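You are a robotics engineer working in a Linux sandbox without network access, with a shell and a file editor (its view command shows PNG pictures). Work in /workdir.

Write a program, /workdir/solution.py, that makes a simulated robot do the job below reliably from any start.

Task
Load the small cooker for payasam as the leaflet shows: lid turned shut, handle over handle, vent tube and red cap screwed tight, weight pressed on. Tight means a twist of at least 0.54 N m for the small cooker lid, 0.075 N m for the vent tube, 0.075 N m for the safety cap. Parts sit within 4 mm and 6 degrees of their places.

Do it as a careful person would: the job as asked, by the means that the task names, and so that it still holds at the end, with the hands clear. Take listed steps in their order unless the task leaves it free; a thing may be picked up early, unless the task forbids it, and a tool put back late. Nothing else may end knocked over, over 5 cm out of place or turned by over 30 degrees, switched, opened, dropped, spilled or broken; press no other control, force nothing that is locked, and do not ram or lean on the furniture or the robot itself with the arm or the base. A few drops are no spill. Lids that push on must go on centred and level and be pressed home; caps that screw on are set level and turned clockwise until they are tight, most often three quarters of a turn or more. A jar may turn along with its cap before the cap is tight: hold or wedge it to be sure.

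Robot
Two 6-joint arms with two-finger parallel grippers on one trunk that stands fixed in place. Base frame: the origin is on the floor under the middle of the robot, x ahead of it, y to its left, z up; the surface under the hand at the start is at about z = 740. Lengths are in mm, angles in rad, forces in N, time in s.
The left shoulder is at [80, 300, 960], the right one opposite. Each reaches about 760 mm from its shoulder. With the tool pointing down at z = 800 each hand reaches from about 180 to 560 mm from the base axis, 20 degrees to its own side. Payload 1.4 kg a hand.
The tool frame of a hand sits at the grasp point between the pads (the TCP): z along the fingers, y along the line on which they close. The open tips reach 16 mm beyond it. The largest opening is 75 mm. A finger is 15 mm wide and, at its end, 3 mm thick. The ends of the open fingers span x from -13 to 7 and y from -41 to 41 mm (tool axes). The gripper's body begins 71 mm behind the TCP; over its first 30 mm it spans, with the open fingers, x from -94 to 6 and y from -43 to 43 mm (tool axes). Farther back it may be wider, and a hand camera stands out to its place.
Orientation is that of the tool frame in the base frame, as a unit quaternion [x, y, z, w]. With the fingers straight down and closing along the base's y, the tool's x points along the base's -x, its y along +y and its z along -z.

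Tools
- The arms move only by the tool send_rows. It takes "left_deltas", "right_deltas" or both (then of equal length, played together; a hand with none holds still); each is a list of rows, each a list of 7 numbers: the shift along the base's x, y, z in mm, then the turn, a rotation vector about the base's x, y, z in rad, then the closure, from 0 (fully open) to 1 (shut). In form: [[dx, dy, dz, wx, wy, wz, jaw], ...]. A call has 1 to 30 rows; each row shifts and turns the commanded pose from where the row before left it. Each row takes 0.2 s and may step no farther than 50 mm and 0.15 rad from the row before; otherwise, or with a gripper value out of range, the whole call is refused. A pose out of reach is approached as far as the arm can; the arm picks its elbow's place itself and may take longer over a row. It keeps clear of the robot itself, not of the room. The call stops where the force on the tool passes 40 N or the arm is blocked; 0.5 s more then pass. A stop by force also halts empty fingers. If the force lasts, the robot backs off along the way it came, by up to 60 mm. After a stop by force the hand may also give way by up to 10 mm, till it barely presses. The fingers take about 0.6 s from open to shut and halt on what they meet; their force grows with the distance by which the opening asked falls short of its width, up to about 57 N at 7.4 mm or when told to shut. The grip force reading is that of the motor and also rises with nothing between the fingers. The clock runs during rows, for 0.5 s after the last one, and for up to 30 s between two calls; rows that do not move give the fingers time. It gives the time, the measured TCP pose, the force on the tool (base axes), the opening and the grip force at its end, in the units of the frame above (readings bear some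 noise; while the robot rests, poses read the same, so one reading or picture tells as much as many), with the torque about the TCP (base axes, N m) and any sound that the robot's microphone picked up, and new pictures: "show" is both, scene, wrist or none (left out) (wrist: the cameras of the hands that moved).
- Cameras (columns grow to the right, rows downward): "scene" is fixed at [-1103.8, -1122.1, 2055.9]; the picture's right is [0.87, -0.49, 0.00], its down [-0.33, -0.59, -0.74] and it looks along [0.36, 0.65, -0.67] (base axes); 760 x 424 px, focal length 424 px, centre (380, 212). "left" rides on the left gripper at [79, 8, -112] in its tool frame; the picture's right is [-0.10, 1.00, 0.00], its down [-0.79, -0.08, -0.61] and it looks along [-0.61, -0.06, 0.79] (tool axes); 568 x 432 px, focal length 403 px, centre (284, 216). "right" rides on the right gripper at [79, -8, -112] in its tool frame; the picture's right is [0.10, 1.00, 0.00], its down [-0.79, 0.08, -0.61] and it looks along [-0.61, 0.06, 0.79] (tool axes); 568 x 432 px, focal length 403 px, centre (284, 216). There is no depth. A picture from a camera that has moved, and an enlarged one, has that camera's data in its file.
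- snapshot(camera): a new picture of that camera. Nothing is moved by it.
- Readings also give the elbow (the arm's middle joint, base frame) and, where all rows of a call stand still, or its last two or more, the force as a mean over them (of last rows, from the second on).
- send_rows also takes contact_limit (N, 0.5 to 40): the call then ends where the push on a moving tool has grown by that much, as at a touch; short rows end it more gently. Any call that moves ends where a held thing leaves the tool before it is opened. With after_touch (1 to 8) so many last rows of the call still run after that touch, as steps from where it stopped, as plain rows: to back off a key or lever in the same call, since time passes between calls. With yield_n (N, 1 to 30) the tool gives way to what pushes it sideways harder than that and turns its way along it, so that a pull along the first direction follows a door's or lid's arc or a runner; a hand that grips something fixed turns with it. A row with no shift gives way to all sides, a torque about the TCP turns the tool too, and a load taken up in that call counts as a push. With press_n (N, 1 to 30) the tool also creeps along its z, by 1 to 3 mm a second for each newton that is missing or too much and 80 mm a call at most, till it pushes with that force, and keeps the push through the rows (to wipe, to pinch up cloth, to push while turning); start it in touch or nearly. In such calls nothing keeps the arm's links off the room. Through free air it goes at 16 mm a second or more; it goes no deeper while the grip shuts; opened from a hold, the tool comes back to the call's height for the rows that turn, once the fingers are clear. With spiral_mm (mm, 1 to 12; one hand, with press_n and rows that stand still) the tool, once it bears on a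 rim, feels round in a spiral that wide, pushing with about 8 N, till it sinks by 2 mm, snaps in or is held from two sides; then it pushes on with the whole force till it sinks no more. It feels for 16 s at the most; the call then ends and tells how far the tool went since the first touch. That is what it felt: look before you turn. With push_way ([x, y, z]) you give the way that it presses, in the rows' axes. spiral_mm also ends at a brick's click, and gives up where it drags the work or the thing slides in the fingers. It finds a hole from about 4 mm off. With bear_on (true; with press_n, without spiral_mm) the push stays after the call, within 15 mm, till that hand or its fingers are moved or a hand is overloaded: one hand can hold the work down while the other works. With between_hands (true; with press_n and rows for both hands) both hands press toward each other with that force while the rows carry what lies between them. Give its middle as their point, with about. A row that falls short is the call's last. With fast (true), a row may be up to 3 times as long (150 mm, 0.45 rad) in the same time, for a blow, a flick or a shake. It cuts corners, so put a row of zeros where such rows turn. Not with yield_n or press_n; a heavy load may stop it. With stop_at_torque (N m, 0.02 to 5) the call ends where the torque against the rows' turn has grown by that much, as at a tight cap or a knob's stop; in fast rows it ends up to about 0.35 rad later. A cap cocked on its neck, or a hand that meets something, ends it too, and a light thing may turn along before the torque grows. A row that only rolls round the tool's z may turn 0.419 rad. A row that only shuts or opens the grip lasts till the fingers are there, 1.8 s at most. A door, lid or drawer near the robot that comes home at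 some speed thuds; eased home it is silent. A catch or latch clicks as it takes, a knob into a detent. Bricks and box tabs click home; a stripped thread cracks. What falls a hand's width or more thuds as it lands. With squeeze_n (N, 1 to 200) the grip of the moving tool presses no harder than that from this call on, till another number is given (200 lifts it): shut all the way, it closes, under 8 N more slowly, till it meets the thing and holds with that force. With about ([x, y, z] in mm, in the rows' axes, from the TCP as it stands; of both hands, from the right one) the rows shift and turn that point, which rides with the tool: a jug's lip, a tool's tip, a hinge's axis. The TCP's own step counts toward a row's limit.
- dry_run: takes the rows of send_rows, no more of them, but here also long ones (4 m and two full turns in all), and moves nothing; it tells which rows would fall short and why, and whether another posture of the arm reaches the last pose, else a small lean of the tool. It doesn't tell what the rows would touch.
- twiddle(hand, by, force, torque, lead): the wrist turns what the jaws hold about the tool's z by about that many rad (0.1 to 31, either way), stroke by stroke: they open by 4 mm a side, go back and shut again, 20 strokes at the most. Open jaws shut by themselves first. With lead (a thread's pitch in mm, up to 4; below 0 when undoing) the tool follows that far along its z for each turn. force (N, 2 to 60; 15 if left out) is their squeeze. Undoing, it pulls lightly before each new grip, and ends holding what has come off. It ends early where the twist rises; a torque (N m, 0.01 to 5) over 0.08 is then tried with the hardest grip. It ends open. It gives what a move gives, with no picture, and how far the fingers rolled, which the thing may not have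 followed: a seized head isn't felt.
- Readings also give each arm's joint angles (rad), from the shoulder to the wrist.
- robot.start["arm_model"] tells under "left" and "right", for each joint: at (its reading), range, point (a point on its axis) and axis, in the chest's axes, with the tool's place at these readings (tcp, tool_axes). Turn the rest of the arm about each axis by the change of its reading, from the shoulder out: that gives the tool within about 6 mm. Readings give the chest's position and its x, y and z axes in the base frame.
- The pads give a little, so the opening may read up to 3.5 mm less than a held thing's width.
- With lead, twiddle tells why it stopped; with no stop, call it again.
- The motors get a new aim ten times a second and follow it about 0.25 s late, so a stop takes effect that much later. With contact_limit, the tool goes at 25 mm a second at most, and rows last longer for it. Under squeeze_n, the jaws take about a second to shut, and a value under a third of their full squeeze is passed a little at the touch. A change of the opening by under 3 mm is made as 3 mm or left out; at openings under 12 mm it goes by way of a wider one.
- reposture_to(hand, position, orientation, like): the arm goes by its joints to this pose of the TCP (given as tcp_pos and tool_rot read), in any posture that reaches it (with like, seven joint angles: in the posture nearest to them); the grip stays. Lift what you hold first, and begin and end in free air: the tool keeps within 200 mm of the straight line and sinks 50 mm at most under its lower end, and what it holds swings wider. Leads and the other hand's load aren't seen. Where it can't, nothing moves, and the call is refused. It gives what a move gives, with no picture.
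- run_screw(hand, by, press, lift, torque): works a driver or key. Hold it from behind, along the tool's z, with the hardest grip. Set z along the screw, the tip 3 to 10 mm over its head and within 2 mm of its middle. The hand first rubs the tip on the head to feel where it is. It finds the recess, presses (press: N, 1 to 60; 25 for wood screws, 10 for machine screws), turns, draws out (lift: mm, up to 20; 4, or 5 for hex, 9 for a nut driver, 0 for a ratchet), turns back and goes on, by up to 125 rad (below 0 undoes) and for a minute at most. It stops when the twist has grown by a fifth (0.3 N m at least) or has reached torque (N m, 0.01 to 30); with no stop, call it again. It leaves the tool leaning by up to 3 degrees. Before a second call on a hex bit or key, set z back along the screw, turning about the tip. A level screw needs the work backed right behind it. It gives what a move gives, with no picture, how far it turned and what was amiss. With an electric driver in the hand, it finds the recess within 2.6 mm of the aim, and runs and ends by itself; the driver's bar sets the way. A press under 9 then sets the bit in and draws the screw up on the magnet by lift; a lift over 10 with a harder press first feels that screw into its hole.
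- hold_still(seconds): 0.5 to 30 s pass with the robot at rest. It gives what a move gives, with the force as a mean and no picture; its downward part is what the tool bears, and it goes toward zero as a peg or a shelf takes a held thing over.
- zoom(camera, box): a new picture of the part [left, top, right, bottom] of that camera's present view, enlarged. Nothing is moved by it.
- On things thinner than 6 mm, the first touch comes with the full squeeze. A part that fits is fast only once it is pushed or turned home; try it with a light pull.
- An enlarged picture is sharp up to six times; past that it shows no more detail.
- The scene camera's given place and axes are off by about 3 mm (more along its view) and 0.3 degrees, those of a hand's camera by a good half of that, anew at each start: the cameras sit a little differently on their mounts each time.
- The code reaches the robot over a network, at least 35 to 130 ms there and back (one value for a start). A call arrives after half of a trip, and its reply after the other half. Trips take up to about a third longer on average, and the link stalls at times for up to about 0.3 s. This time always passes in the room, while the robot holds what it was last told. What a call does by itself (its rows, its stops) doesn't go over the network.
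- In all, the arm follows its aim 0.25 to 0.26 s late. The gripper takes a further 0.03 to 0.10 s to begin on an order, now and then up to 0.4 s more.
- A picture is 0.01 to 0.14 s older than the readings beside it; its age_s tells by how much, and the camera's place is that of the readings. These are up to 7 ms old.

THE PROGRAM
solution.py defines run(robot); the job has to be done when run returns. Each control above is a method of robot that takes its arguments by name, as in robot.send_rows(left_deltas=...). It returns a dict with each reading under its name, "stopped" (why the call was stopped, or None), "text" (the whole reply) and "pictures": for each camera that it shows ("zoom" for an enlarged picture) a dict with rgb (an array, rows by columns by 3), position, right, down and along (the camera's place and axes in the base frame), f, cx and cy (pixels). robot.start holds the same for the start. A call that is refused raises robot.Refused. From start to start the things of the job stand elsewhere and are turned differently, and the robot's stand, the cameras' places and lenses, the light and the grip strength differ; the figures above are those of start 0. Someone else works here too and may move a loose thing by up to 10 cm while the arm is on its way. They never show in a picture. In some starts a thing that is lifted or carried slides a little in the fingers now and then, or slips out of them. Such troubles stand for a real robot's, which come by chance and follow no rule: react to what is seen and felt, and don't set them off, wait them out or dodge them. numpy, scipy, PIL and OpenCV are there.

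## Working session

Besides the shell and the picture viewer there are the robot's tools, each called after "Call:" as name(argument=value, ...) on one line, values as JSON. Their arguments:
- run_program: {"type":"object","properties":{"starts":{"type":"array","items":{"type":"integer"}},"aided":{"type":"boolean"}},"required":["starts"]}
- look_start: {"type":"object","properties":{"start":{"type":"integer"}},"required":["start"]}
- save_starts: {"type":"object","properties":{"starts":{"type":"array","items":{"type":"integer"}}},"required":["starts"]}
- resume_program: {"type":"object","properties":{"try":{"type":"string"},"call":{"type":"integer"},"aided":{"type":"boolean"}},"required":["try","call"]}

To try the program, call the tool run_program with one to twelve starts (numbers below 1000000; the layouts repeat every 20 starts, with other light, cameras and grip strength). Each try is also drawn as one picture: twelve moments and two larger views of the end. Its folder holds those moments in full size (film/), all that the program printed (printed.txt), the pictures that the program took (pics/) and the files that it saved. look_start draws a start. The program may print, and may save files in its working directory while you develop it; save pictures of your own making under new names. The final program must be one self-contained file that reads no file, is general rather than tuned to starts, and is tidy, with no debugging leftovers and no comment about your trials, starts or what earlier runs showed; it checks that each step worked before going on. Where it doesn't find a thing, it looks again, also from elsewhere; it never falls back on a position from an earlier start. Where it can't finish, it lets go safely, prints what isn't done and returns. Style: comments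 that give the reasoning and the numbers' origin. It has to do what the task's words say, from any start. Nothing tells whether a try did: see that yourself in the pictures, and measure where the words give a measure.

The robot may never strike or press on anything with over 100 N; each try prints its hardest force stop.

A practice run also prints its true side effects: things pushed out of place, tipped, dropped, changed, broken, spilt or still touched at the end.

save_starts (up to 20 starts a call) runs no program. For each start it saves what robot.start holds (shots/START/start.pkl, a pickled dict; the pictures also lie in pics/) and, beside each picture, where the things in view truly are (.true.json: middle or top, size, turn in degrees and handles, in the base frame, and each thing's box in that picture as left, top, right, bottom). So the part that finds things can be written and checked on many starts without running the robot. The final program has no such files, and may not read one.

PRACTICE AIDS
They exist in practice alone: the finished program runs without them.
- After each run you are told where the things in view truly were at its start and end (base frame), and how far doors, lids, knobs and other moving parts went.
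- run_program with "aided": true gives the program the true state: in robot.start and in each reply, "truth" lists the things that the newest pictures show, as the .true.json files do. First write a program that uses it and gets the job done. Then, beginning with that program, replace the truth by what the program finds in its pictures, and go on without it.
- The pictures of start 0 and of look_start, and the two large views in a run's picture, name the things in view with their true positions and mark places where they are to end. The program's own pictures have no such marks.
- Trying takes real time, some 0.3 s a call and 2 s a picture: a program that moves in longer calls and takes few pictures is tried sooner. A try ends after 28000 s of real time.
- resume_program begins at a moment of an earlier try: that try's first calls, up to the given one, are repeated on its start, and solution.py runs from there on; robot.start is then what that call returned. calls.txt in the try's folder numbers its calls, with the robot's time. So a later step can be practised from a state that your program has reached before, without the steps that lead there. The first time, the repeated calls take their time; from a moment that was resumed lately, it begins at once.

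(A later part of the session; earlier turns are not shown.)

```bash
cd /workdir && cat src/55_finding.py src/60_table.py
```

```text
# ---------------------------------------------------------------- finding things from above

CELL = 2.0
MAP = np.stack(np.meshgrid(np.arange(120, 900, CELL), np.arange(-860, 640, CELL), 0, indexing="ij"), -1)[:, :, 0]
SPIN = pose(Rz(np.arange(0, 360, 10) * DEG))
# The share of its edges that a fit needs to count as found. Shapes laid on the wrong thing stay under 0.35.
FOUND = 0.4


def borne_out(found, least=FOUND, handle=False, points=25):
    """Whether a fit is to be trusted. A pot's circles fit at any turn, so a handle in view has to fit, too."""
    far = found.hits[norm((found.points - found.place)[:, :2]) > 97]
    return found.support > least and found.count >= points and (far.mean() > 0.25 if len(far) >= (10 if handle else 24) else not handle)


def peaks(score, count, apart):
    """Places on the map of the highest local maxima, with their scores."""
    size = int(apart / CELL) | 1
    i, j = np.nonzero((score == cv2.dilate(score, np.ones((size, size)))) & (score > 0))
    return [(MAP[i[k], j[k]], score[i[k], j[k]]) for k in np.argsort(-score[i, j])[:count]]


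def circle_score(views, radii, z):
    """For each place on the map, how well level circles round it at the height z lie on edges."""
    along, seen = np.zeros(MAP.shape[:2] + (2,), np.float32), np.zeros(MAP.shape[:2], np.float32)
    for view in views:
        uv = view.project(MAP + UP * z)
        free = cv2.erode(sample(view.free, uv), np.ones((3, 3))) * (norm(MAP + UP * z - view.eye) < 650)
        root = np.sqrt(sample(blurred(view.rgb, 1.0), uv) + 4)
        gx, gy = cv2.Scharr(root, -1, 0, 1) / 32, cv2.Scharr(root, -1, 1, 0) / 32
        xx, yy, xy = (gx * gx).sum(2), (gy * gy).sum(2), (gx * gy).sum(2)
        along += np.dstack([xx - yy, 2 * xy]) * (free / (xx + yy + 0.6))[..., None]
        seen += free
    span = np.arange(-100, 101, CELL)
    x, y = np.meshgrid(span, span, indexing="ij")
    band = sum(np.exp(-((np.hypot(x, y) - radius) / 2) ** 2) for radius in radii)
    band, twice = band / band.sum(), 2 * np.arctan2(y, x)
    total = cv2.filter2D(along[..., 0], -1, band * np.cos(twice)) + cv2.filter2D(along[..., 1], -1, band * np.sin(twice))
    return total / (cv2.filter2D(seen, -1, band) + 0.3)


def face_of(view, centre):
    """What a round thing's face looks like: "yellow", "brown", "holed", "plain" or None."""
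    points = centre + np.concatenate([ring(radius, 0, 2.0)[:, 0] for radius in range(20, 47, 3)])
    uv = view.project(points[view.sees(points)])
    if len(uv) < 100:
        return None
    red, green, blue = np.median(sample(view.rgb, uv), 0) + 1
    if blue < 0.65 * red:  # green lies 0.7 of the way from blue to red in dal, 0.35 in jaggery
        return "yellow" if green - blue > 0.53 * (red - blue) else "brown"
    if green > 1.25 * red:
        return None
    # The grid's holes make the brightness vary by 0.3 or more; plain steel stays under 0.15.
    grey, scale = view.rgb.sum(2), view.pixels_per_mm(centre)
    detail = sample(blurred(grey, 1.2 * scale), uv) / (sample(blurred(grey, 4 * scale), uv) + 10)
    return "holed" if np.ptp(np.percentile(detail, (10, 90))) > 0.2 else "plain"


def looks_like(part, view, top):
    """Whether the face under the middle of a rim is the part's. The grid is told by its holes when it is fitted."""
    return part.face in (None, "holed") or face_of(view, top - UP * 6) == part.face


def is_red(view, found):
    """Whether the inside of a fitted shape is as red as only the cap is."""
    return found.count > 0 and np.median(sample(view.greenness(), view.project((found.points + found.points.mean(0)) / 2))) < -0.4


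def best_of(edges, poses, views, blur_mm, measure=View.agreement):
    """The one of the poses at which the edges lie best on those in the views, and its score."""
    points, tangents = apply(poses, edges[:, 0]), edges[:, 1] @ poses[:, :3, :3].swapaxes(1, 2)
    score = sum(measure(view, points, tangents, blur_mm).mean(1) for view in views)
    return poses[score.argmax()], score.max()


def fit_holes(view, guess, shifts, turns, about, hidden):
    """Fits the grid by its holes, as fit would by edges. They show as dark spots, while its rims are faint."""
    grey, scale = view.rgb.sum(2), view.pixels_per_mm(guess[:3, 3])
    dark = view.free * (1 - blurred(grey, 1.7 * scale) / (blurred(grey, 4 * scale) + 10))
    spotted = (dark == cv2.dilate(dark, np.ones((int(6 * scale) | 1,) * 2))) & (dark > 0.06)
    nearness = np.exp(-(cv2.distanceTransform((~spotted).astype(np.uint8), cv2.DIST_L2, 3).clip(0, 500) / (2.5 * scale)) ** 2)
    spots = cKDTree(np.vstack([np.argwhere(spotted)[:, ::-1], [-1e4, -1e4]]))
    spread = np.array([*shifts, turns[0] * DEG, turns[1] * DEG, 25 * DEG])

    def placed(x):
        """The pose for six numbers, each in units of its spread."""
        x = x * spread
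        R = Rx(x[..., 3]) @ Ry(x[..., 4])
        return pose(R, about + x[..., :3] - R @ about) @ guess @ pose(Rz(x[..., 5]))

    def misses(x):
        uv = view.project(apply(placed(x), HOLES))
        return (spots.data[spots.query(uv)[1]] - uv).clip(-5 * scale, 5 * scale) / max(1.0, 0.7 * scale)

    trials, fits = np.random.default_rng(0).standard_normal((30000, 6)), []
    score = sample(nearness, view.project(apply(placed(trials), HOLES))).sum(1)
    for x in trials[np.argsort(-score)[:6]]:
        for tolerance in (2.0, 0.7):
            x = least_squares(lambda x: np.append(misses(x), 0.4 * x[:5]), x, loss="cauchy", f_scale=tolerance, max_nfev=15).x
        points = apply(placed(x), HOLES)
        seen = view.sees(points) & ~(hidden(view, points) if hidden else np.zeros(len(points), bool))
        # A hole counts as much as two points of an edge. How the round grid is turned is of no use to the caller.
        fits.append(Fit(placed(x * [1, 1, 1, 1, 1, 0]), points[seen].repeat(2, 0), (norm(misses(x)[seen]) < 1.3).repeat(2)))
    return max(fits, key=lambda found: found.count)


def fit_part(part, view, guess, shifts, turns, about, hidden=None, shape=None):
    """Fits a part, or another shape that it has in this view."""
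    if part.face == "holed":
        return fit_holes(view, guess, shifts, turns, about, hidden)
    shapes = [shape or part.shape] + ([part.slim] if part.slim and guess[2, 2] < 0.5 else [])
    return max((fit(shape, [view], guess, shifts, turns, about, hidden, 0.25 if part.small else 0.5) for shape in shapes),
               key=lambda found: found.support)


def fit_turned(shape, view, guess, shifts, turns, about, hidden=None):
    """Fits a shape with a handle. Its circles fit at any turn, so the turn is then sought on its own."""
    found = fit(shape, [view], guess, shifts, turns, about, hidden)
    T, _ = best_of(shape(apply(inv(found.T), view.eye)), found.T @ pose(Rz(np.arange(-45, 46) * DEG)), [view], 1.0)
    if norm(gap(T, found.T)[1]) < 1.5 * DEG:
        return found
    return max(found, fit(shape, [view], T, (1.5, 1.5, 2), np.minimum(turns, 1), about, hidden), key=lambda found: found.support)


def find_large(part, views, bottom, askew, hidden):
    """A rough fit of a round part whose underside is at about the height bottom, or None."""
    z = bottom + part.circles[0][1]
    for place, score in peaks(circle_score(views, [radius for radius, _ in part.circles], z), 8, 40):
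        T = pose(p=place + UP * bottom)
        if part.handled:
            T, _ = best_of(part.shape(UP * 300), T @ pose(Rz(np.arange(0, 360, 1.5) * DEG)), views, 2.0)
        outline = apply(T, part.shape(UP * 300)[:, 0])
        view = max(views, key=lambda v: (v.sees(outline) & ~hidden(v, outline)).mean() - norm(v.eye - T[:3, 3]) / 1000)
        if score > 0.08 - 0.04 * askew and looks_like(part, view, place + UP * z):
            found = fit_part(part, view, T, *(((6, 6, 10), (9, 9, 3)) if askew else ((3, 3, 4), (0.3, 0.3, 1.5))), place + UP * z)
            if borne_out(found, 0.5 if askew else 0.3, part.handled and found.support < 0.55):
                return found
    return None


def find_small(part, view, near, floor):
    """The fit of a small part that stands or lies within some 20 mm of the place near, or None.

    On other things the steel parts' shapes reach a support of 0.46. The cap shows few edges, but nothing else is red.
    """
    shifts = np.stack(grid_of(np.arange(-21, 22, 1.5), np.arange(-21, 22, 1.5), 0), 1)
    centre = pose(p=near * [1, 1, 0] + UP * (floor + part.radius))
    lying = [T @ pose(Ry(tilt * DEG)) @ at(z=-0.35 * part.height) for T in centre @ SPIN for tilt in part.lies]
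    guesses = [best_of(part.shape(apply(inv(T), view.eye))[::2], shifted(T, shifts), [view], 1.0, View.closeness)
               for T in [raised(centre, -part.radius), *lying]]
    guesses = guesses[:1] + sorted(guesses[1:], key=lambda guess: -guess[1])[:4]
    found = max((fit_part(part, view, T, (1.5, 1.5, 3), (3, 3, 5), apply(T, UP * part.height / 2)) for T, _ in guesses),
                key=lambda found: found.support)
    if not borne_out(found, 0.25 if part.face == "red" else 0.5):
        return None
    return found if is_red(view, found) == (part.face == "red") else None


def resting(part, T, eye, floor):
    """A small part's fitted pose, moved along the line of sight till it rests on the floor; its y axis lies level."""
    middle, axis = apply(T, UP * part.height / 2), T[:3, 2] if T[2, 2] < 0.9 else UP
    R = Rz(bearing(axis)) @ Ry(angle_between(axis, UP))
    height = floor - ((part.corners - UP * part.height / 2) @ R.T)[:, 2].min()
    return pose(R, middle + (middle - eye) * (height - middle[2]) / (middle - eye)[2]) @ at(z=-part.height / 2)


def colour_map(views, z, known):
    """For each place on the map the shares of the views that show it coloured, grey, glinting and red.

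    What the known things cover in a view is left out. Places that no view shows have no shares.
    """
    votes, seen = np.zeros(MAP.shape[:2] + (4,), np.float32), np.zeros(MAP.shape[:2] + (1,), np.float32)
    for view in views:
        free = view.free.copy()
        for thing in known:
            for solid in thing.solids:
                corners = apply(thing.T, solid.corners())
                if ((corners - view.eye) @ view.camera[:3, 2]).min() > 20:
                    hull = cv2.convexHull(np.round(view.project(corners)).astype(np.int32))
                    cv2.fillPoly(free, [hull], 0)
                    cv2.polylines(free, [hull], True, 0, 7)
        # Where a tray borders on wood the colours blend to grey; such thin lines don't count.
        green = view.greenness()
        grey = cv2.morphologyEx((np.abs(green) < 0.08).astype(np.uint8), cv2.MORPH_OPEN, np.ones((3, 3))) > 0
        # Glare on the table is grey, too, but smooth; a small steel part has light next to dark.
        light, size = blurred(view.rgb.sum(2), 0.7), int(8 * view.f / (view.eye[2] - z)) | 1
        glinting = grey & (cv2.erode(light, np.ones((size, size))) < 0.65 * cv2.dilate(light, np.ones((size, size))))
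        uv, rays = view.project(MAP + UP * z), MAP + UP * z - view.eye
        weight = (sample(free, uv) * (rays[..., 2] / norm(rays)) ** 4)[..., None]  # steep views count most
        votes += weight * sample(np.dstack([~grey, grey, glinting, green < -0.4]).astype(np.float32), uv)
        seen += weight
    return np.moveaxis(votes / (seen + 0.01), -1, 0)


def largest(mask):
    """The places on the map that make up the largest patch of a mask."""
    _, labels, stats, _ = cv2.connectedComponentsWithStats(mask.astype(np.uint8))
    return MAP[labels == 1 + stats[1:, cv2.CC_STAT_AREA].argmax()] if len(stats) > 1 else np.zeros((0, 3))


def hull_of(places):
    return cv2.convexHull(places[:, :2].astype(np.float32))[:, 0].astype(float)


def inside(hull, points):
    """How far points lie inside a convex outline that runs counterclockwise."""
    along = unit(np.roll(hull, -1, 0) - hull)
    away = points[..., None, :2] - hull
    return (along[:, 0] * away[..., 1] - along[:, 1] * away[..., 0]).min(-1)


def table_and_leaflet(views, known, trays):
    """The table top's outline, and the leaflet as an obstacle (None where none is seen)."""
    coloured, grey, _, _ = colour_map(views, TABLE, known)
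    # Furniture beside the table may be coloured, too: no more than 40 mm beyond the trays' ends is trusted.
    wood = (coloured > 0.6) & (np.abs(MAP[..., 1] - trays[:, 1].mean()) < np.ptp(trays[:, 1]) / 2 + TRAY_HALF[1] + 40)
    top = hull_of(largest(cv2.morphologyEx(wood.astype(np.uint8), cv2.MORPH_OPEN, np.ones((5, 5)))))
    paper = largest(cv2.morphologyEx(((grey > 0.6) & (inside(top, MAP) > 10)).astype(np.uint8), cv2.MORPH_OPEN, np.ones((9, 9))))
    if len(paper) * CELL ** 2 < 5000:
        return top, None
    # Its foot is the longest side that faces the robot; it leans back from there by 36 degrees.
    hull = cv2.approxPolyDP(hull_of(paper).astype(np.float32), 4, True)[:, 0].astype(float)
    sides = np.roll(hull, -1, 0) - hull
    k = sides[:, 1].argmin()
    T = pose(Rz(bearing(sides[k]) + np.pi / 2), [*hull[k], TABLE])
    across = apply(inv(T), paper)[:, 1]
    return top, Thing("leaflet", [Box((0, 60), (across.min(), across.max()), (0, 330))], T @ pose(Ry(36 * DEG)))


def specks(red, views, known, top, leaflet):
    """Places within reach where a small red or else steel part may be, the likeliest first."""
    share = colour_map(views, TRAY_FLOOR + 8, known)[3 if red else 2]
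    share *= (inside(top, MAP) > 10) & (np.minimum(*(norm((MAP - point)[..., :2]) for point in SHOULDER.values())) < 760)
    if leaflet:
        share *= distance([Box((-10, 400), (leaflet.solids[0].low[1] - 10, leaflet.solids[0].high[1] + 10), (-9, 9))],
                          pose(Rz(leaflet.yaw), leaflet.place), MAP + UP * TABLE) > 0
    return [place + UP * (TRAY_FLOOR + 8) for place, score in peaks(blurred(share, 3), 8, 40) if score > 0.08]


# ---------------------------------------------------------------- what is on the table

# Tool places (mm), headings and tilts (degrees) from which a hand sees its half of the table.
# They use every wrist joint over a wide range, which the calibration needs.
OUTLOOKS = {"left": [(300, 300, 1000, 0, 0), (240, 460, 1040, -90, 30), (280, 380, 1000, -45, -15), (400, 160, 1000, -75, -15),
                     (260, 170, 1000, 80, 20), (240, 220, 1000, 30, -15), (480, 340, 1000, 30, -15), (240, 420, 1000, -30, -15)],
            "right": [(300, -330, 1000, 0, 0), (260, -300, 1000, 75, 10), (240, -420, 1000, 30, -15), (360, -540, 1000, -75, -15),
                      (280, -340, 1000, -60, -15), (240, -200, 1000, -90, 30), (240, -220, 1000, -30, -15), (480, -260, 1000, -15, -15)]}
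# The rims are given 2 mm more than they measure, for what the trays' places may be off.
TRAY_SOLIDS = [Box((-150, 150), (-210, 210), (0, 4)),
               *(Box((x - 5, x + 5), (-210, 210), (0, 12)) for x in (-147, 147)),
               *(Box((-150, 150), (y - 5, y + 5), (0, 12)) for y in (-207, 207))]


class Table:
    """What the robot knows of the things before it, and how it looks at them and moves among them."""

    def __init__(self, rig):
        self.rig = rig
        self.parts = make_parts()
        self.cooker, self.cover, self.gasket, self.lid = self.parts[0], *self.parts[4:7]
        self.loaded = []       # the parts that are in or on the cooker
        self.carried = None    # the part that is in a hand
        self.trays, self.furniture, self.top, self.leaflet = [], [], None, None
        self.latest, self.shunned = [], []  # the camera's place at the last look, and at looks that were in vain

    def things(self, *without):
        return [thing for thing in (*self.furniture, self.leaflet, *self.parts)
                if thing is not None and thing.T is not None and thing not in without]

    def off_trays(self, places):
        """Signed distance of places from the nearer tray."""
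        return np.min([outside_tray(places, tray) for tray in self.trays], 0)

    def floor(self, places):
        return np.where(self.off_trays(places) < 0, TRAY_FLOOR, TABLE)

    def put(self, part, T):
        """Notes a part's pose. The cooker takes along what is loaded, and so does the lid once it is on."""
        group = [self.cooker, *self.loaded]
        if part.T is not None and part in group and part in (self.cooker, self.lid):
            change = T @ inv(part.T)
            for member in group:
                member.T = change @ member.T
        part.T = T

    def unload(self, part):
        self.loaded = [other for other in self.loaded if other is not part]

    # ------------------------------------------------------------ moving

    def go(self, hand, goal, without=(), load=None, upright=None):
        path = []
        for leg in route(hand, goal, self.things(*without), load, upright):
            path += [*leg, leg[-1]]  # a row at rest keeps the lagging arm from cutting the corner
        why = hand.follow(path)
        if why:
            raise Trouble(f"the {hand.side} hand was stopped on its way ({why})")

    def park(self, *hands):
        for hand in hands:
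            if norm(gap(hand.tool, PARKED[hand.side])[0]) > 30:
                self.go(hand, PARKED[hand.side])

    def viewpoint(self, hand, target, reach, slant):
        """The tool pose that shows target from reach away and as nearly as may be at slant to the vertical, and how good it is."""
        azimuth, tilt = grid_of(bearing(target - SHOULDER[hand.side]) + np.arange(-105, 106, 15) * DEG, np.arange(-45, 31, 7.5) * DEG)
        R = Rz(azimuth) @ Ry(tilt) @ DOWN
        sight = hand.mount[:3, :3] @ unit([0, -0.23, 1])  # the middle of what the gripper leaves free
        T = pose(R, target - R @ (hand.mount[:3, 3] + reach * sight))
        good = (merit(hand, T[:, None], self.things(), 15, 30, opening=FULL_OPENING)
                - 1.2 * np.abs(angle_between(R @ sight, -UP) - slant) - 0.1 * np.abs(hand.joints_for(T)[:, 5]))
        good -= sum(0.6 * np.exp(-(norm(target - R @ sight * reach - eye) / 50) ** 2) for eye in self.shunned)
        return T[good.argmax()], good.max()

    def look_at(self, target, reach, slant=0.0):
        """A view of target by the hand that gets the best one, or None if it is out of sight for both."""
        options = [(*self.viewpoint(hand, target, reach + more, slant), hand) for more in (0, 50) for hand in self.rig.hands]
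        T, good, hand = max(options[:len(options) // 2], key=lambda option: option[1])
        if good == -np.inf:
            T, good, hand = max(options, key=lambda option: option[1])
        if good == -np.inf:
            return None
        self.park(self.rig.other(hand))
        hand.open_to(FULL_OPENING)
        self.go(hand, T)
        self.latest = [apply(T, hand.mount[:3, 3])]
        return hand.look()

    def shun(self):
        """Has later looks taken from elsewhere than the last one, where the light may be kinder."""
        self.shunned, self.latest = self.shunned + self.latest, []

    # ------------------------------------------------------------ looking

    def overview(self):
        """Views from all outlooks. They lie above everything within reach."""
        self.park(*self.rig.hands)
        views = []
        for hand in self.rig.hands:
            hand.open_to(FULL_OPENING)
            for *place, azimuth, tilt in OUTLOOKS[hand.side]:
                hand.follow(by_joints(hand, hand.tool, pose(Rz(azimuth * DEG) @ Ry(tilt * DEG) @ DOWN, place)))
                views.append(hand.look())
            hand.follow(by_joints(hand, hand.tool, PARKED[hand.side]))
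        return views

    def survey(self):
        """Calibrates both arms and finds what is on the table."""
        views = self.overview()
        trays = []
        for hand in self.rig.hands:
            own = [view for view in views if view.hand is hand]
            hand.mount = camera_mount(hand.side)
            calibrate_mount(hand, own[:4])
            for view in own:
                view.update()
            trays.append(rough_tray(own, hand.side))
        self.trays, miss = calibrate(self.rig, views, trays)
        if miss > 2.0:
            raise Trouble("the trays' outlines don't fit the pictures")
        self.furniture = [Thing("tray", TRAY_SOLIDS, pose(Rz(yaw), (x, y, TABLE))) for x, y, yaw in self.trays]
        for part in self.parts:
            if not part.small:
                self.spot_large(part, views)
        self.top, self.leaflet = table_and_leaflet(views, [part for part in self.parts if part.T is not None], self.trays)
        self.spot_small(views)
        for part in self.parts:
            if part.T is None:
                self.locate(part)

    def spot_large(self, part, views, dropped=False):
        """Seeks a large part all over the views. Tells whether it was found.

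        One that has been dropped may lean on another part, or on the cooker's rim.
        """
        on_cooker = part is self.lid and part in self.loaded
        hidden = hidden_by([] if on_cooker or part is self.cooker or self.cooker.T is None else [self.cooker.body])
        found = find_large(part, views, part.place[2] if on_cooker else TABLE if part is self.cooker else TRAY_FLOOR, False, hidden)
        if found:
            height = part.place[2] if on_cooker else self.floor(found.place)
            self.put(part, pose(Rz(bearing(found.T[:3, 0])), [*found.place[:2], height]))
        elif dropped and part is not self.cooker and not on_cooker:
            found = next(filter(None, (find_large(part, views, TRAY_FLOOR + height, True, hidden) for height in (12, 32, COOKER_RIM))), None)
            part.T = found.T if found else part.T
        return found is not None

    def spot_small(self, views):
        """Takes a close look at each speck in the views until no small part is missing."""
        for red in (False, True):
            for place in specks(red, views, [part for part in self.parts if part.T is not None], self.top, self.leaflet):
                missing = [part for part in self.parts if part.small and part.T is None and (part.face == "red") == red]
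                if missing and all(norm((part.middle - place)[:2]) > 25 for part in self.parts if part.T is not None):
                    self.identify(missing, place)

    def look_round(self):
        """Finds the cooker and all loose parts anew, since any of them may have been moved."""
        views = self.overview()
        self.spot_large(self.outermost(self.cooker), views)
        for part in self.parts[1:]:
            if part.small and part not in self.loaded:
                part.T = None
            elif part not in self.loaded:
                self.spot_large(part, views)
        self.spot_small(views)

    def identify(self, candidates, place):
        """Looks closely at a place and notes which of the small parts is there, if any."""
        view = self.look_at(place, 190)
        if view is None:
            return False
        view = view.hand.zoom(place, 42)
        fits = {part: find_small(part, view, place, self.floor(place)) for part in candidates}
        part = max(fits, key=lambda part: fits[part].support if fits[part] else 0)
        if fits[part]:
            part.T = resting(part, fits[part].T, view.eye, self.floor(fits[part].place))
        else:
            self.shun()
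        return fits[part] is not None

    def outermost(self, part):
        """Once the lid is on, the cooker is told by it."""
        return self.lid if part is self.cooker and self.lid in self.loaded else part

    def screens(self, part):
        """The things that may hide some of a large part. The pot may hide its own handle."""
        pot = self.cooker.body if part is self.cooker else self.cooker
        tall = [self.carried, *self.parts[7:]] if part is self.lid else [pot, *(thing for thing in (self.gasket, self.lid) if thing in self.loaded), self.carried]
        return [thing for thing in tall if thing not in (part, None) and thing.T is not None]

    def covered_shape(self, eye):
        """What shows of the cooker and in it when the gasket hides its rim."""
        seats = {part: apply(inv(self.cooker.T), part.place) for part in (self.cover, self.gasket) if part in self.loaded}
        return np.concatenate([lugs_shape(eye), *(part.shape(eye - seat) + [seat, np.zeros(3)] for part, seat in seats.items())])

    def fit_large(self, part, view, shifts, tilt, aslant):
        """The best fit of a large part that may lean by tilt. In a view that is aslant a handle is too vague to go by."""
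        hidden, fits = hidden_by(self.screens(part)), []
        for shape in [part.shape, self.covered_shape] if part is self.cooker and self.cover in self.loaded else [part.shape]:
            if part.handled and not aslant:
                fits.append(fit_turned(shape, view, part.T, shifts, (tilt, tilt, 3), part.middle, hidden))
            else:
                fits.append(fit_part(part, view, part.T, shifts, (tilt, tilt, 0), part.middle, hidden, without_handle(shape)))
        # A shape that is mostly hidden may fit by chance, so of those that fit well the one with more edges in view counts.
        return max(fits, key=lambda found: (borne_out(found, 0.5, points=40), found.support * found.count))

    def measure(self, part, view, spread=6.0, aslant=False):
        """Corrects the pose of a part that rests near where it is thought to be. Tells whether it is there."""
        part = self.outermost(part)
        if part.small:
            lying = part.T[2, 2] < 0.9
            view = view.hand.zoom(part.middle, 22 + 1.5 * spread)
            found = fit_part(part, view, part.T, (spread, spread, 2), (2 * lying, 2 * lying, 6 * lying), part.middle)
        else:
            found = self.fit_large(part, view, (spread, spread, 3), 0, aslant)
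            if part is not self.cooker and part not in self.loaded:
                # What has been dropped may rest askew on a tray's rim.
                askew = self.fit_large(part, view, (spread, spread, 5), 5, aslant)
                if borne_out(askew) and (askew.support > found.support + 0.15 or part.T[2, 2] < np.cos(2 * DEG)):
                    part.T = askew.T
                    return True
        if not borne_out(found, 0.22 if part.small else FOUND):  # the hand's shadow dims a small part's edges
            return False
        # The part's height is known from what it rests on, so what the fit finds amiss there is the arm's own error.
        error = apply(found.T @ inv(part.T), part.middle)[2] - part.middle[2]
        if found.support > 0.6:
            view.hand.correct_height(0.7 * error)
            view.update()
        self.put(part, raised(found.T, -error))
        return True

    def look_over(self, part):
        """A view that takes in a whole large part, handle and all."""
        return self.look_at(apply(part.T, [35 * part.handled, 0, part.circles[0][1]]), 150 + 1.5 * part.radius)

    def locate(self, part):
        """Finds a part anew: first round the place where it was, then anywhere on the table. Gives a view of a large one."""
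        if part.small:
            last, part.T = None if part.T is None else part.middle, None
            if last is not None and not self.identify([part], last):
                self.spot_small(list(filter(None, [self.look_at(last, 280)])))
            if part.T is None:
                self.spot_small(self.overview())
            if part.T is not None:
                return None
        else:
            part = self.outermost(part)
            for near in (True, True, False, False):
                view = part.T is not None and self.look_over(part)
                if view and self.measure(part, view):
                    return view
                self.shun()
                if not (near and view and self.spot_large(part, [view], True)) and not self.spot_large(part, self.overview(), True):
                    break
        raise Trouble(f"the {part.name} is nowhere to be seen")
```

```bash
cd /workdir && cat src/70_handling.py
```

```text
# ---------------------------------------------------------------- grasps

HOVER = 45.0       # from this far above a grasp the camera sees the part and the fingers touch nothing
FINGERTIP = 16.4
EMPTY = 0.4        # empty fingers shut to 0.0; the thinnest wall reads 0.8 or more


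class Grasp:
    """A way to hold a part: the tool's pose G in the part's frame, and the width that the fingers close on.

    The hand may come askew by a turn about the place it grips; closing, it brings the part round.
    Where there is little to hold, it first aims deeper by press, so that the fingertips surely touch down.
    """

    def __init__(self, G, width, spare=21.0, squeeze=200, cost=0.0, skew=(0, 0, 0), press=0):
        self.G, self.width, self.opening, self.squeeze, self.cost = G, width, width + spare, squeeze, cost
        self.approach, self.press = turned(G, skew, apply(G, UP * 12)), press

    @property
    def swept(self):
        """Points that the fingertips pass as they close. They must catch nothing else, such as a tray's rim."""
        points = np.vstack([hand_balls(opening)[:, :3] for opening in (self.width + 3, (self.width + self.opening) / 2)])
        return points[points[:, 2] > 8]


def tilted(tilt, point, beyond):
    """The tool, tilted about its closing axis (degrees), with its fingertips that far beyond a point."""
    return pose(Ry(-tilt * DEG) @ DOWN, point) @ at(0.5, 0, beyond - FINGERTIP)


def pinches(radius, top, depth, width, tilts):
    """Grasps on a round wall from either side, with the fingers' lowest corner depth below its top."""
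    grasps = []
    for tilt, side in zip(*grid_of(tilts, (1, -1))):
        R = Ry(-tilt * DEG) @ DOWN
        finger = hand_balls(width)[:, :3] @ R.T
        x, _, z = finger[finger[:, 2].argmin()]
        grasps.append(Grasp(pose(R, (3 - x, side * radius, top - depth - z)), width, cost=tilt / 200))
    return grasps


def handle_grasps(places, height):
    """Grasps across a handle. Those with the camera facing the pot come first."""
    return [Grasp(pose(Rz(turn), (x, 0, height)) @ tilted(tilt, (0, 0, 0), 5.5), 30.0, cost=abs(tilt) / 100 + 0.2 * (turn == 0))
            for x, turn, tilt in zip(*grid_of(places, (0, np.pi), (-30, -15, 0, 10, 20, 30, 42)))]


def stud_grasps():
    """Grasps on the lid's middle stud, which is 22 mm from its centre of mass. From its handle the lid would swing down."""
    return [Grasp(pose(Rz(turn), UP * (BOSS_TOP + 7)) @ tilted(tilt, (0.05 * tilt, 0, 0), 6 - 0.08 * tilt), 7.8, 10,
                  cost=tilt / 60 + 0.2 * abs(np.cos(turn)), press=3)
            for turn, tilt in zip(*grid_of(np.arange(0, 360, 15) * DEG, (0, 12, 24, 35)))]


def top_grasps(part, tilts=(0, 10, 20, 30), spare=16, offsets=(0,)):
    """Grasps on a small part from above, with the fingertips 2.5 mm over its underside.

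    An offset draws the fingers' broad side back, for a part that stands close to something.
    """
    return [Grasp(tilted(tilt, (-offset, 0, 8.5), 6 - 0.05 * abs(tilt)), 2 * part.radius, spare, 20, abs(tilt) / 60 + offset / 10)
            for tilt, offset in zip(*grid_of(tilts, offsets))]


def side_grasps(part, height):
    """Grasps on a lying small part: across it at a height along its axis, or on its two ends."""
    grasps = []
    for beyond, skew in zip(*grid_of((7.4, 4.0, 1.5), (0, 15, -15, 28, -28))):
        options = dict(spare=14 + 0.5 * abs(skew), squeeze=25, cost=abs(skew) / 40 + ((7.4 - beyond) / 8) ** 2)
        grasps += [Grasp(tilted(angle * side, (0, 0, height), beyond), 2 * part.radius, skew=(skew * DEG, 0, 0), **options)
                   for angle, side in zip(*grid_of(np.arange(45, 136, 7.5), (1, -1)))]
        for side in (1, -1):
            G = pose(Rx(side * np.pi / 2), UP * part.height / 2) @ tilted(0, (0, 0, 0), beyond)
            grasps.append(Grasp(G, part.height, skew=(0, skew * DEG, 0), **options))
    return grasps


def fingertips(way):
    """Tool poses, and their costs, at which the shut fingers stand on the origin and just reach it along way."""
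    yaw, tilt, lean = grid_of(np.arange(0, 360, 15), (0, 10, 18, 26), (-16, -8, 0, 8, 16))
    R = Rz(yaw * DEG) @ Ry(-tilt * DEG) @ DOWN @ Rx(lean * DEG)
    points = hand_balls(0)[:, :3] @ R.swapaxes(1, 2)
    lowest = points[..., 2].min(1, keepdims=True)
    points = np.where(points[..., 2:] < lowest[..., None] + 7, points, np.nan)
    aside = np.cross(UP, way)
    foot = np.nanmax(points @ way, 1, keepdims=True) * way + np.nanmean(points @ aside, 1, keepdims=True) * aside + lowest * UP
    return pose(R, -foot), (tilt + np.abs(lean)) / 200


class Plan:
    """Which hand takes a part with which grasp, and the tool's poses at the pick and at the place."""

    def __init__(self, part, hand, grasp, pick, place, good):
        self.part, self.hand, self.grasp, self.pick, self.place, self.good = part, hand, grasp, pick, place, good
        self.G = grasp.G  # how the part really hangs in the fingers, once that has been seen

    @property
    def load(self):
        return apply(inv(self.G), self.part.corners)


def best_descent(hand, poses, rise, things, need, ample, costs, **grip):
    """The best of the tool poses to come straight down to from rise above, and how good it is."""
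    good = np.full(len(poses), -np.inf)
    sensible = (poses[:, 2, 2] < -0.6) & (np.abs(poses[:, 2, 1]) < 0.45)
    if sensible.any():
        ways = np.stack([raised(poses[sensible], height) for height in np.linspace(0, rise, 2 + int(rise / 60))], 1)
        good[sensible] = merit(hand, ways, things, need, ample, **grip)
    good = good - costs
    return poses[good.argmax()], good.max()


def lower(hand, goal):
    """Comes down gently on goal unless something is in the way, and gives how far from it the tool ends.

    It goes in stages, each of which corrects the one before while the joints keep their sense of turning.
    Their friction can hold the tool up, or pass for a touch of 10 N, so a stage that fails gets a firmer try.
    """
    for height, step in (22, 8), (10, 4), (4, 3), (0, 2):
        stage = raised(goal, height)
        if hand.tool[2, 3] > stage[2, 3] + 3 or height == 0:
            if all(hand.move(stage, step, contact_limit=limit) or hand.tool[2, 3] > stage[2, 3] + 4 for limit in (10, 18)):
                break
    return norm(gap(hand.tool, goal)[0])


# ---------------------------------------------------------------- picking and placing

class Handler:
    """Takes parts up and sets them down."""

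    def __init__(self, table):
        self.table, self.rig = table, table.rig
        self.held = None       # the plan whose part is in the hand
        self.failed = []       # tool poses at which a grasp has failed

    def plan(self, part, grasps, targets, rise=HOVER, need=0.5, riders=()):
        """The best plan to take a part to one of its target poses, or None.

        targets(hand, grasp) gives a stack of poses for the part and their costs. The hand comes down
        there from rise above and keeps need mm off all other things.
        """
        things, picks, best = self.table.things(part, *riders), [], None
        own = [thing.body for thing in (part, *riders)] if part.handled else []
        for hand in self.rig.hands:
            for grasp in grasps:
                poses = part.T @ (at()[None] if part.handled else SPIN) @ grasp.approach
                costs = grasp.cost + sum(2.5 * (np.abs((poses - T)[:, :3] * [20, 20, 20, 1]).max((1, 2)) < 8) for T in self.failed)
                if part.small:  # the fingers have to close level with the table
                    costs = costs + 4 * np.abs(poses[:, 2, 1])
                grip = dict(opening=grasp.opening, load=None if part.handled else grasp.swept)
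                picks.append((*best_descent(hand, poses, HOVER, things + own, 0.5, 4 if part.small else 8, costs, **grip), hand, grasp))
        for pick, good, hand, grasp in sorted(picks, key=lambda option: -option[1]):
            if good == -np.inf or (best and good + 2 <= best.good):
                break
            poses, costs = targets(hand, grasp)
            place, also = best_descent(hand, poses @ grasp.G, rise, things, need, need + 10, costs, opening=grasp.width + 8)
            if good + 2 * also > (best.good if best else -np.inf):
                best = Plan(part, hand, grasp, pick, place, good + 2 * also)
        return best

    def reach_for(self, plan):
        """Goes to the grasp and closes the fingers. It comes down only when two looks in a row agree."""
        hand, part = plan.hand, plan.part
        self.table.park(self.rig.other(hand))
        hand.open_to(plan.grasp.opening)
        self.failed.append(plan.pick)
        self.table.go(hand, raised(plan.pick, HOVER))
        relative, last = inv(part.T) @ plan.pick, None
        for _ in range(4):
            if not self.table.measure(part, hand.look(), 6.0 if last is None else 3.0):
                break
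            plan.pick = part.T @ relative
            if last is not None and norm(plan.pick[:3, 3] - last) < 2.0:
                self.close_on(plan)
                self.failed.pop()
                return
            last = plan.pick[:3, 3]
            hand.move(raised(plan.pick, 24), 10)
            hand.settle(raised(plan.pick, 24), 1.0, 2)
        raise Trouble(f"the {part.name} is not where it was")

    def close_on(self, plan):
        hand, part, grasp = plan.hand, plan.part, plan.grasp
        if lower(hand, plan.pick) > 4:
            raise Trouble(f"the fingers met something beside the {part.name}")
        if grasp.press:
            hand.sink(grasp.press)
        if not max(EMPTY, grasp.width - 5) < hand.grip(grasp.squeeze) < grasp.width + 4:
            raise Trouble(f"the fingers did not close on the {part.name} as they should")

    def lift(self, plan, height):
        """Lifts the part that the fingers have closed on."""
        self.held, self.table.carried = plan, plan.part
        self.table.unload(plan.part)
        plan.hand.move(raised(plan.pick, height), 8)
        self.check_grip()
        if not plan.part.small:
            self.regard(plan.hand.look())

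    def fetch(self, plan):
        self.reach_for(plan)
        self.lift(plan, HOVER)

    def check_grip(self):
        if self.held.hand.width < max(EMPTY, self.held.grasp.width - 6):
            raise Trouble(f"the {self.held.part.name} slipped out of the fingers")

    def regard(self, view):
        """Notes how the held part hangs: it droops from a pinch, and may have slid."""
        plan, part, tips, fits = self.held, self.held.part, apply(view.tool, UP * 12), []
        for shift, turn in ((1.5, 3), (4, 7)) if part.small else ((3, 5), (1.5, 6), (7, 12)):
            turns = (turn, turn, 0.6 * turn * (not part.small))
            fits.append(fit_part(part, view, view.tool @ inv(plan.G), [shift] * 3, turns, tips, hidden_by([self.table.cooker])))
            if borne_out(fits[-1], 0.65):
                break
        found = max(fits, key=lambda found: found.support)
        if not borne_out(found):
            raise Trouble(f"the {part.name} does not hang in the fingers as it should")
        part.T, plan.G = found.T, inv(found.T) @ view.tool

    def carry(self, hand, goal):
        """Takes a hand, with the part that it may hold, to a tool pose. A pan has to stay level on the way."""
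        if self.held is None:
            return self.table.go(hand, goal)
        part = self.held.part
        self.table.go(hand, goal, [part], self.held.load, self.held.G[2, :3] if part.face in ("yellow", "brown") else None)
        self.check_grip()

    def peek(self, hand, near):
        """Measures the cooker from a posture like the tool pose near, so that the arm errs alike in both.

        Right over the cooker the camera would look past it. So the hand stands back and aside
        until the cooker shows beside the fingers and their load. Under 0.4 of its rim is too little to go by.
        """
        table, cooker, load = self.table, self.table.cooker, self.held.load if self.held else None
        view = View(hand, hand.whole)  # only its geometry is used
        free = view.free.copy()
        if self.held:
            ahead = load[apply(inv(hand.mount), load)[:, 2] > 20]
            cv2.fillPoly(free, [cv2.convexHull(np.round(view.project(apply(view.tool, ahead))).astype(np.int32))], 0)
        back, side, up, yaw = grid_of(np.arange(0, 201, 40.0), np.arange(-150, 151, 50.0), (0, 45, 90), np.arange(-60, 61, 20) * DEG)
        facing = bearing(near[:3, :3] @ hand.mount[:3, 2])
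        poses = pose(Rz(yaw) @ near[:3, :3], near[:3, 3] + np.stack([-back, side, up], 1) @ Rz(facing).T)
        rim = apply(cooker.T, ring(87, COOKER_RIM, 12)[:, 0])
        share = sample(free, view.project(apply(view.tool @ inv(poses), rim))).mean(1)
        change = np.abs(hand.joints_for(poses) - hand.joints_for(near))[:, :5].sum(1)
        good = np.interp(share, (0, 0.4, 0.8), (-3.2, 1.2, 2.4)) - 0.4 * change - norm(poses[:, :3, 3] - near[:3, 3]) / 500
        if self.held:  # should the part slip, it is to fall well within the table's edge
            good -= np.clip(2 - inside(table.top, (poses @ inv(self.held.G))[:, :3, 3]) / 45, 0, 3)
        best = np.argsort(-good)[:200]
        good = good[best] + 0.5 * merit(hand, poses[best, None], table.things(table.carried), 12, 25, load=load)
        if good.max() == -np.inf:
            raise Trouble("the hand finds no place to look at the cooker from")
        self.carry(hand, poses[best[good.argmax()]])
        view = hand.look()
        if self.held:
            self.regard(view)
        if not table.measure(cooker, view, aslant=True):
            raise Trouble("the cooker is not where it was")

    def set_down(self, goal, slack=8.5):
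        """Lowers the held part to a tool pose and lets go."""
        hand, part, grasp = self.held.hand, self.held.part, self.held.grasp
        short = lower(hand, raised(goal, -1.0))
        self.check_grip()
        if short > slack:
            raise Trouble(f"the {part.name} met something on its way down")
        self.release(goal @ inv(grasp.G))

    def release(self, T):
        """Lets go of the held part, which then stands at the pose T."""
        hand, part = self.held.hand, self.held.part
        hand.open_to(hand.width + (16 if part.small or part.handled else 6))
        part.T, self.held, self.table.carried = T, None, None

    def rise(self, hand, height=HOVER):
        """Draws the fingers straight up, slowly at first."""
        heights = np.array([4, 8, 12, 16, *np.linspace(27, height, int(height / 15)), height])
        hand.follow(hand.within_reach(raised(hand.tool, heights[:, None])))

    def free_spot(self, hand, part):
        """A level place with room round it that the hand can reach, and how good it is, in mm.

        It lies as nearly as may be 370 mm from the shoulder that is nearest to the cooker: there that arm is most agile.
        """
        table, places = self.table, MAP[::5, ::5].reshape(-1, 3)
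        places = places[(np.abs(table.off_trays(places)) > part.radius + 20) & (inside(table.top, places) > part.radius + 30)]
        places = places + UP * table.floor(places)[:, None]
        others = table.things(part, *table.furniture) + FIXTURES[1:]
        room = np.min([distance(thing.solids, thing.T, places + UP * z) for thing in others for z in (10, 95)], 0) - part.radius
        own = SHOULDER[hand.side]
        away = places - (own if part.handled else min(SHOULDER.values(), key=lambda point: norm(point - table.cooker.place)))
        good = (np.minimum(room, 110) - 1000 * (room < 15) - np.abs(norm(away[:, :2]) - 370) - 0.1 * np.abs(away[:, 1])
                - 3 * np.maximum(norm((places - own)[:, :2]) - 500, 0))
        return places[good.argmax()], good.max()

    def shift(self, plan):
        """Carries out a plan that ends on the table."""
        if plan is None:
            raise Trouble("no hand can take the part where it lies")
        part = plan.part
        self.fetch(plan)
        self.carry(plan.hand, raised(plan.place, HOVER))
        self.set_down(plan.place)
        if part.small and part.T[2, 2] > 0.9:
            part.T = pose(p=[*part.place[:2], self.table.floor(part.place)])
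        self.rise(plan.hand)

    def bring_closer(self, part, grasps, yaw=None):
        """Sets a part that lies awkwardly down again at a better place, turned toward yaw if that is given."""
        targets, others = {}, self.table.things(part, *self.table.furniture) + FIXTURES[1:]
        for hand in self.rig.hands:
            spot, good = self.free_spot(hand, part)
            poses = pose(p=spot) @ SPIN
            room = np.min([distance(thing.solids, thing.T, apply(poses, part.corners)).min(1) for thing in others], 0)
            turn = 0 if yaw is None else np.abs(wrap(bearing(poses[:, :3, 0]) - yaw))
            targets[hand] = poses, np.where(room > 10, 0.5 * turn + (110 - good) / 200, np.inf)
        self.shift(self.plan(part, grasps, lambda hand, grasp: targets[hand]))

    def stand_up(self, part, height):
        """Turns a lying part upright, or failing that lays it down so that it can be stood up next.

        The hand can tilt by some 45 degrees, once at the pick and once at the place. The part may be
        let go leaning by up to 20 degrees: it would topple only beyond 40.
        """
        spots = {hand: self.free_spot(hand, part)[0] for hand in self.rig.hands}
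        leans = np.array([0, 7, 14, 20])

        def upright(hand, grasp):
            side = np.sign(grasp.G[0, 2])
            leaning = [turned(at(), [0, side * lean * DEG, 0], np.array([side * part.radius, 0, 0])) for lean in leans]
            return np.concatenate([pose(p=spots[hand]) @ SPIN @ T for T in leaning]), np.repeat(leans / 60, len(SPIN))

        grasps = side_grasps(part, height)
        square = [grasp for grasp in grasps if grasp.width < part.height and grasp.cost < 0.6 and grasp.G[2, 2] < -0.3]
        plan = self.plan(part, square, upright, 30)
        if plan is None:
            now, spot = part.T, spots[min(self.rig.hands, key=lambda hand: norm(part.place - SHOULDER[hand.side]))]
            poses, costs = [], []
            for yaw in np.arange(0, 360, 40) * DEG:
                part.T = pose(Rz(yaw) @ Ry(np.pi / 2), spot + UP * part.radius) @ at(z=-part.height / 2)
                then = self.plan(part, square, upright, 30)
                poses.extend(part.T @ SPIN)
                costs.extend([-0.3 * then.good if then else 3.0] * len(SPIN))
            part.T, poses = now, np.array(poses)
            plan = self.plan(part, grasps, lambda hand, grasp: (poses, 1 + np.array(costs) + 4 * np.abs((poses @ grasp.G)[:, 2, 1])), 30)
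        self.shift(plan)

    def let_go(self):
        """After trouble: puts back what is still held, and takes the hands up and away."""
        plan = self.held
        if plan and plan.hand.width > EMPTY:
            self.clear_off(plan.hand)
            self.carry(plan.hand, raised(plan.pick, HOVER))
            self.set_down(plan.pick, slack=HOVER)
            plan.part.T = plan.pick @ inv(plan.grasp.G)
        elif plan:  # it has fallen, and is first sought beneath the hand
            was, now = plan.pick @ inv(plan.grasp.G), plan.hand.tool @ inv(plan.G)
            plan.part.T = pose(Rz(bearing(now[:3, 1]) - bearing(was[:3, 1])) @ was[:3, :3], [*now[:2, 3], was[2, 3]])
        self.held = self.table.carried = None
        for hand in self.rig.hands:
            if hand.jaw == 1:
                hand.open_to(hand.width + 8)
            self.clear_off(hand)

    def clear_off(self, hand):
        """Lifts a hand straight up until it is free of everything."""
        way = np.array([hand.tool, *hand.within_reach(raised(hand.tool, np.arange(8, 180, 8.0)[:, None]))])
        free = clearance(hand, way, self.table.things(self.table.carried), load=self.held.load if self.held else None) > 20
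        hand.follow(way[1:free.argmax() + 1 if free.any() else None])
```

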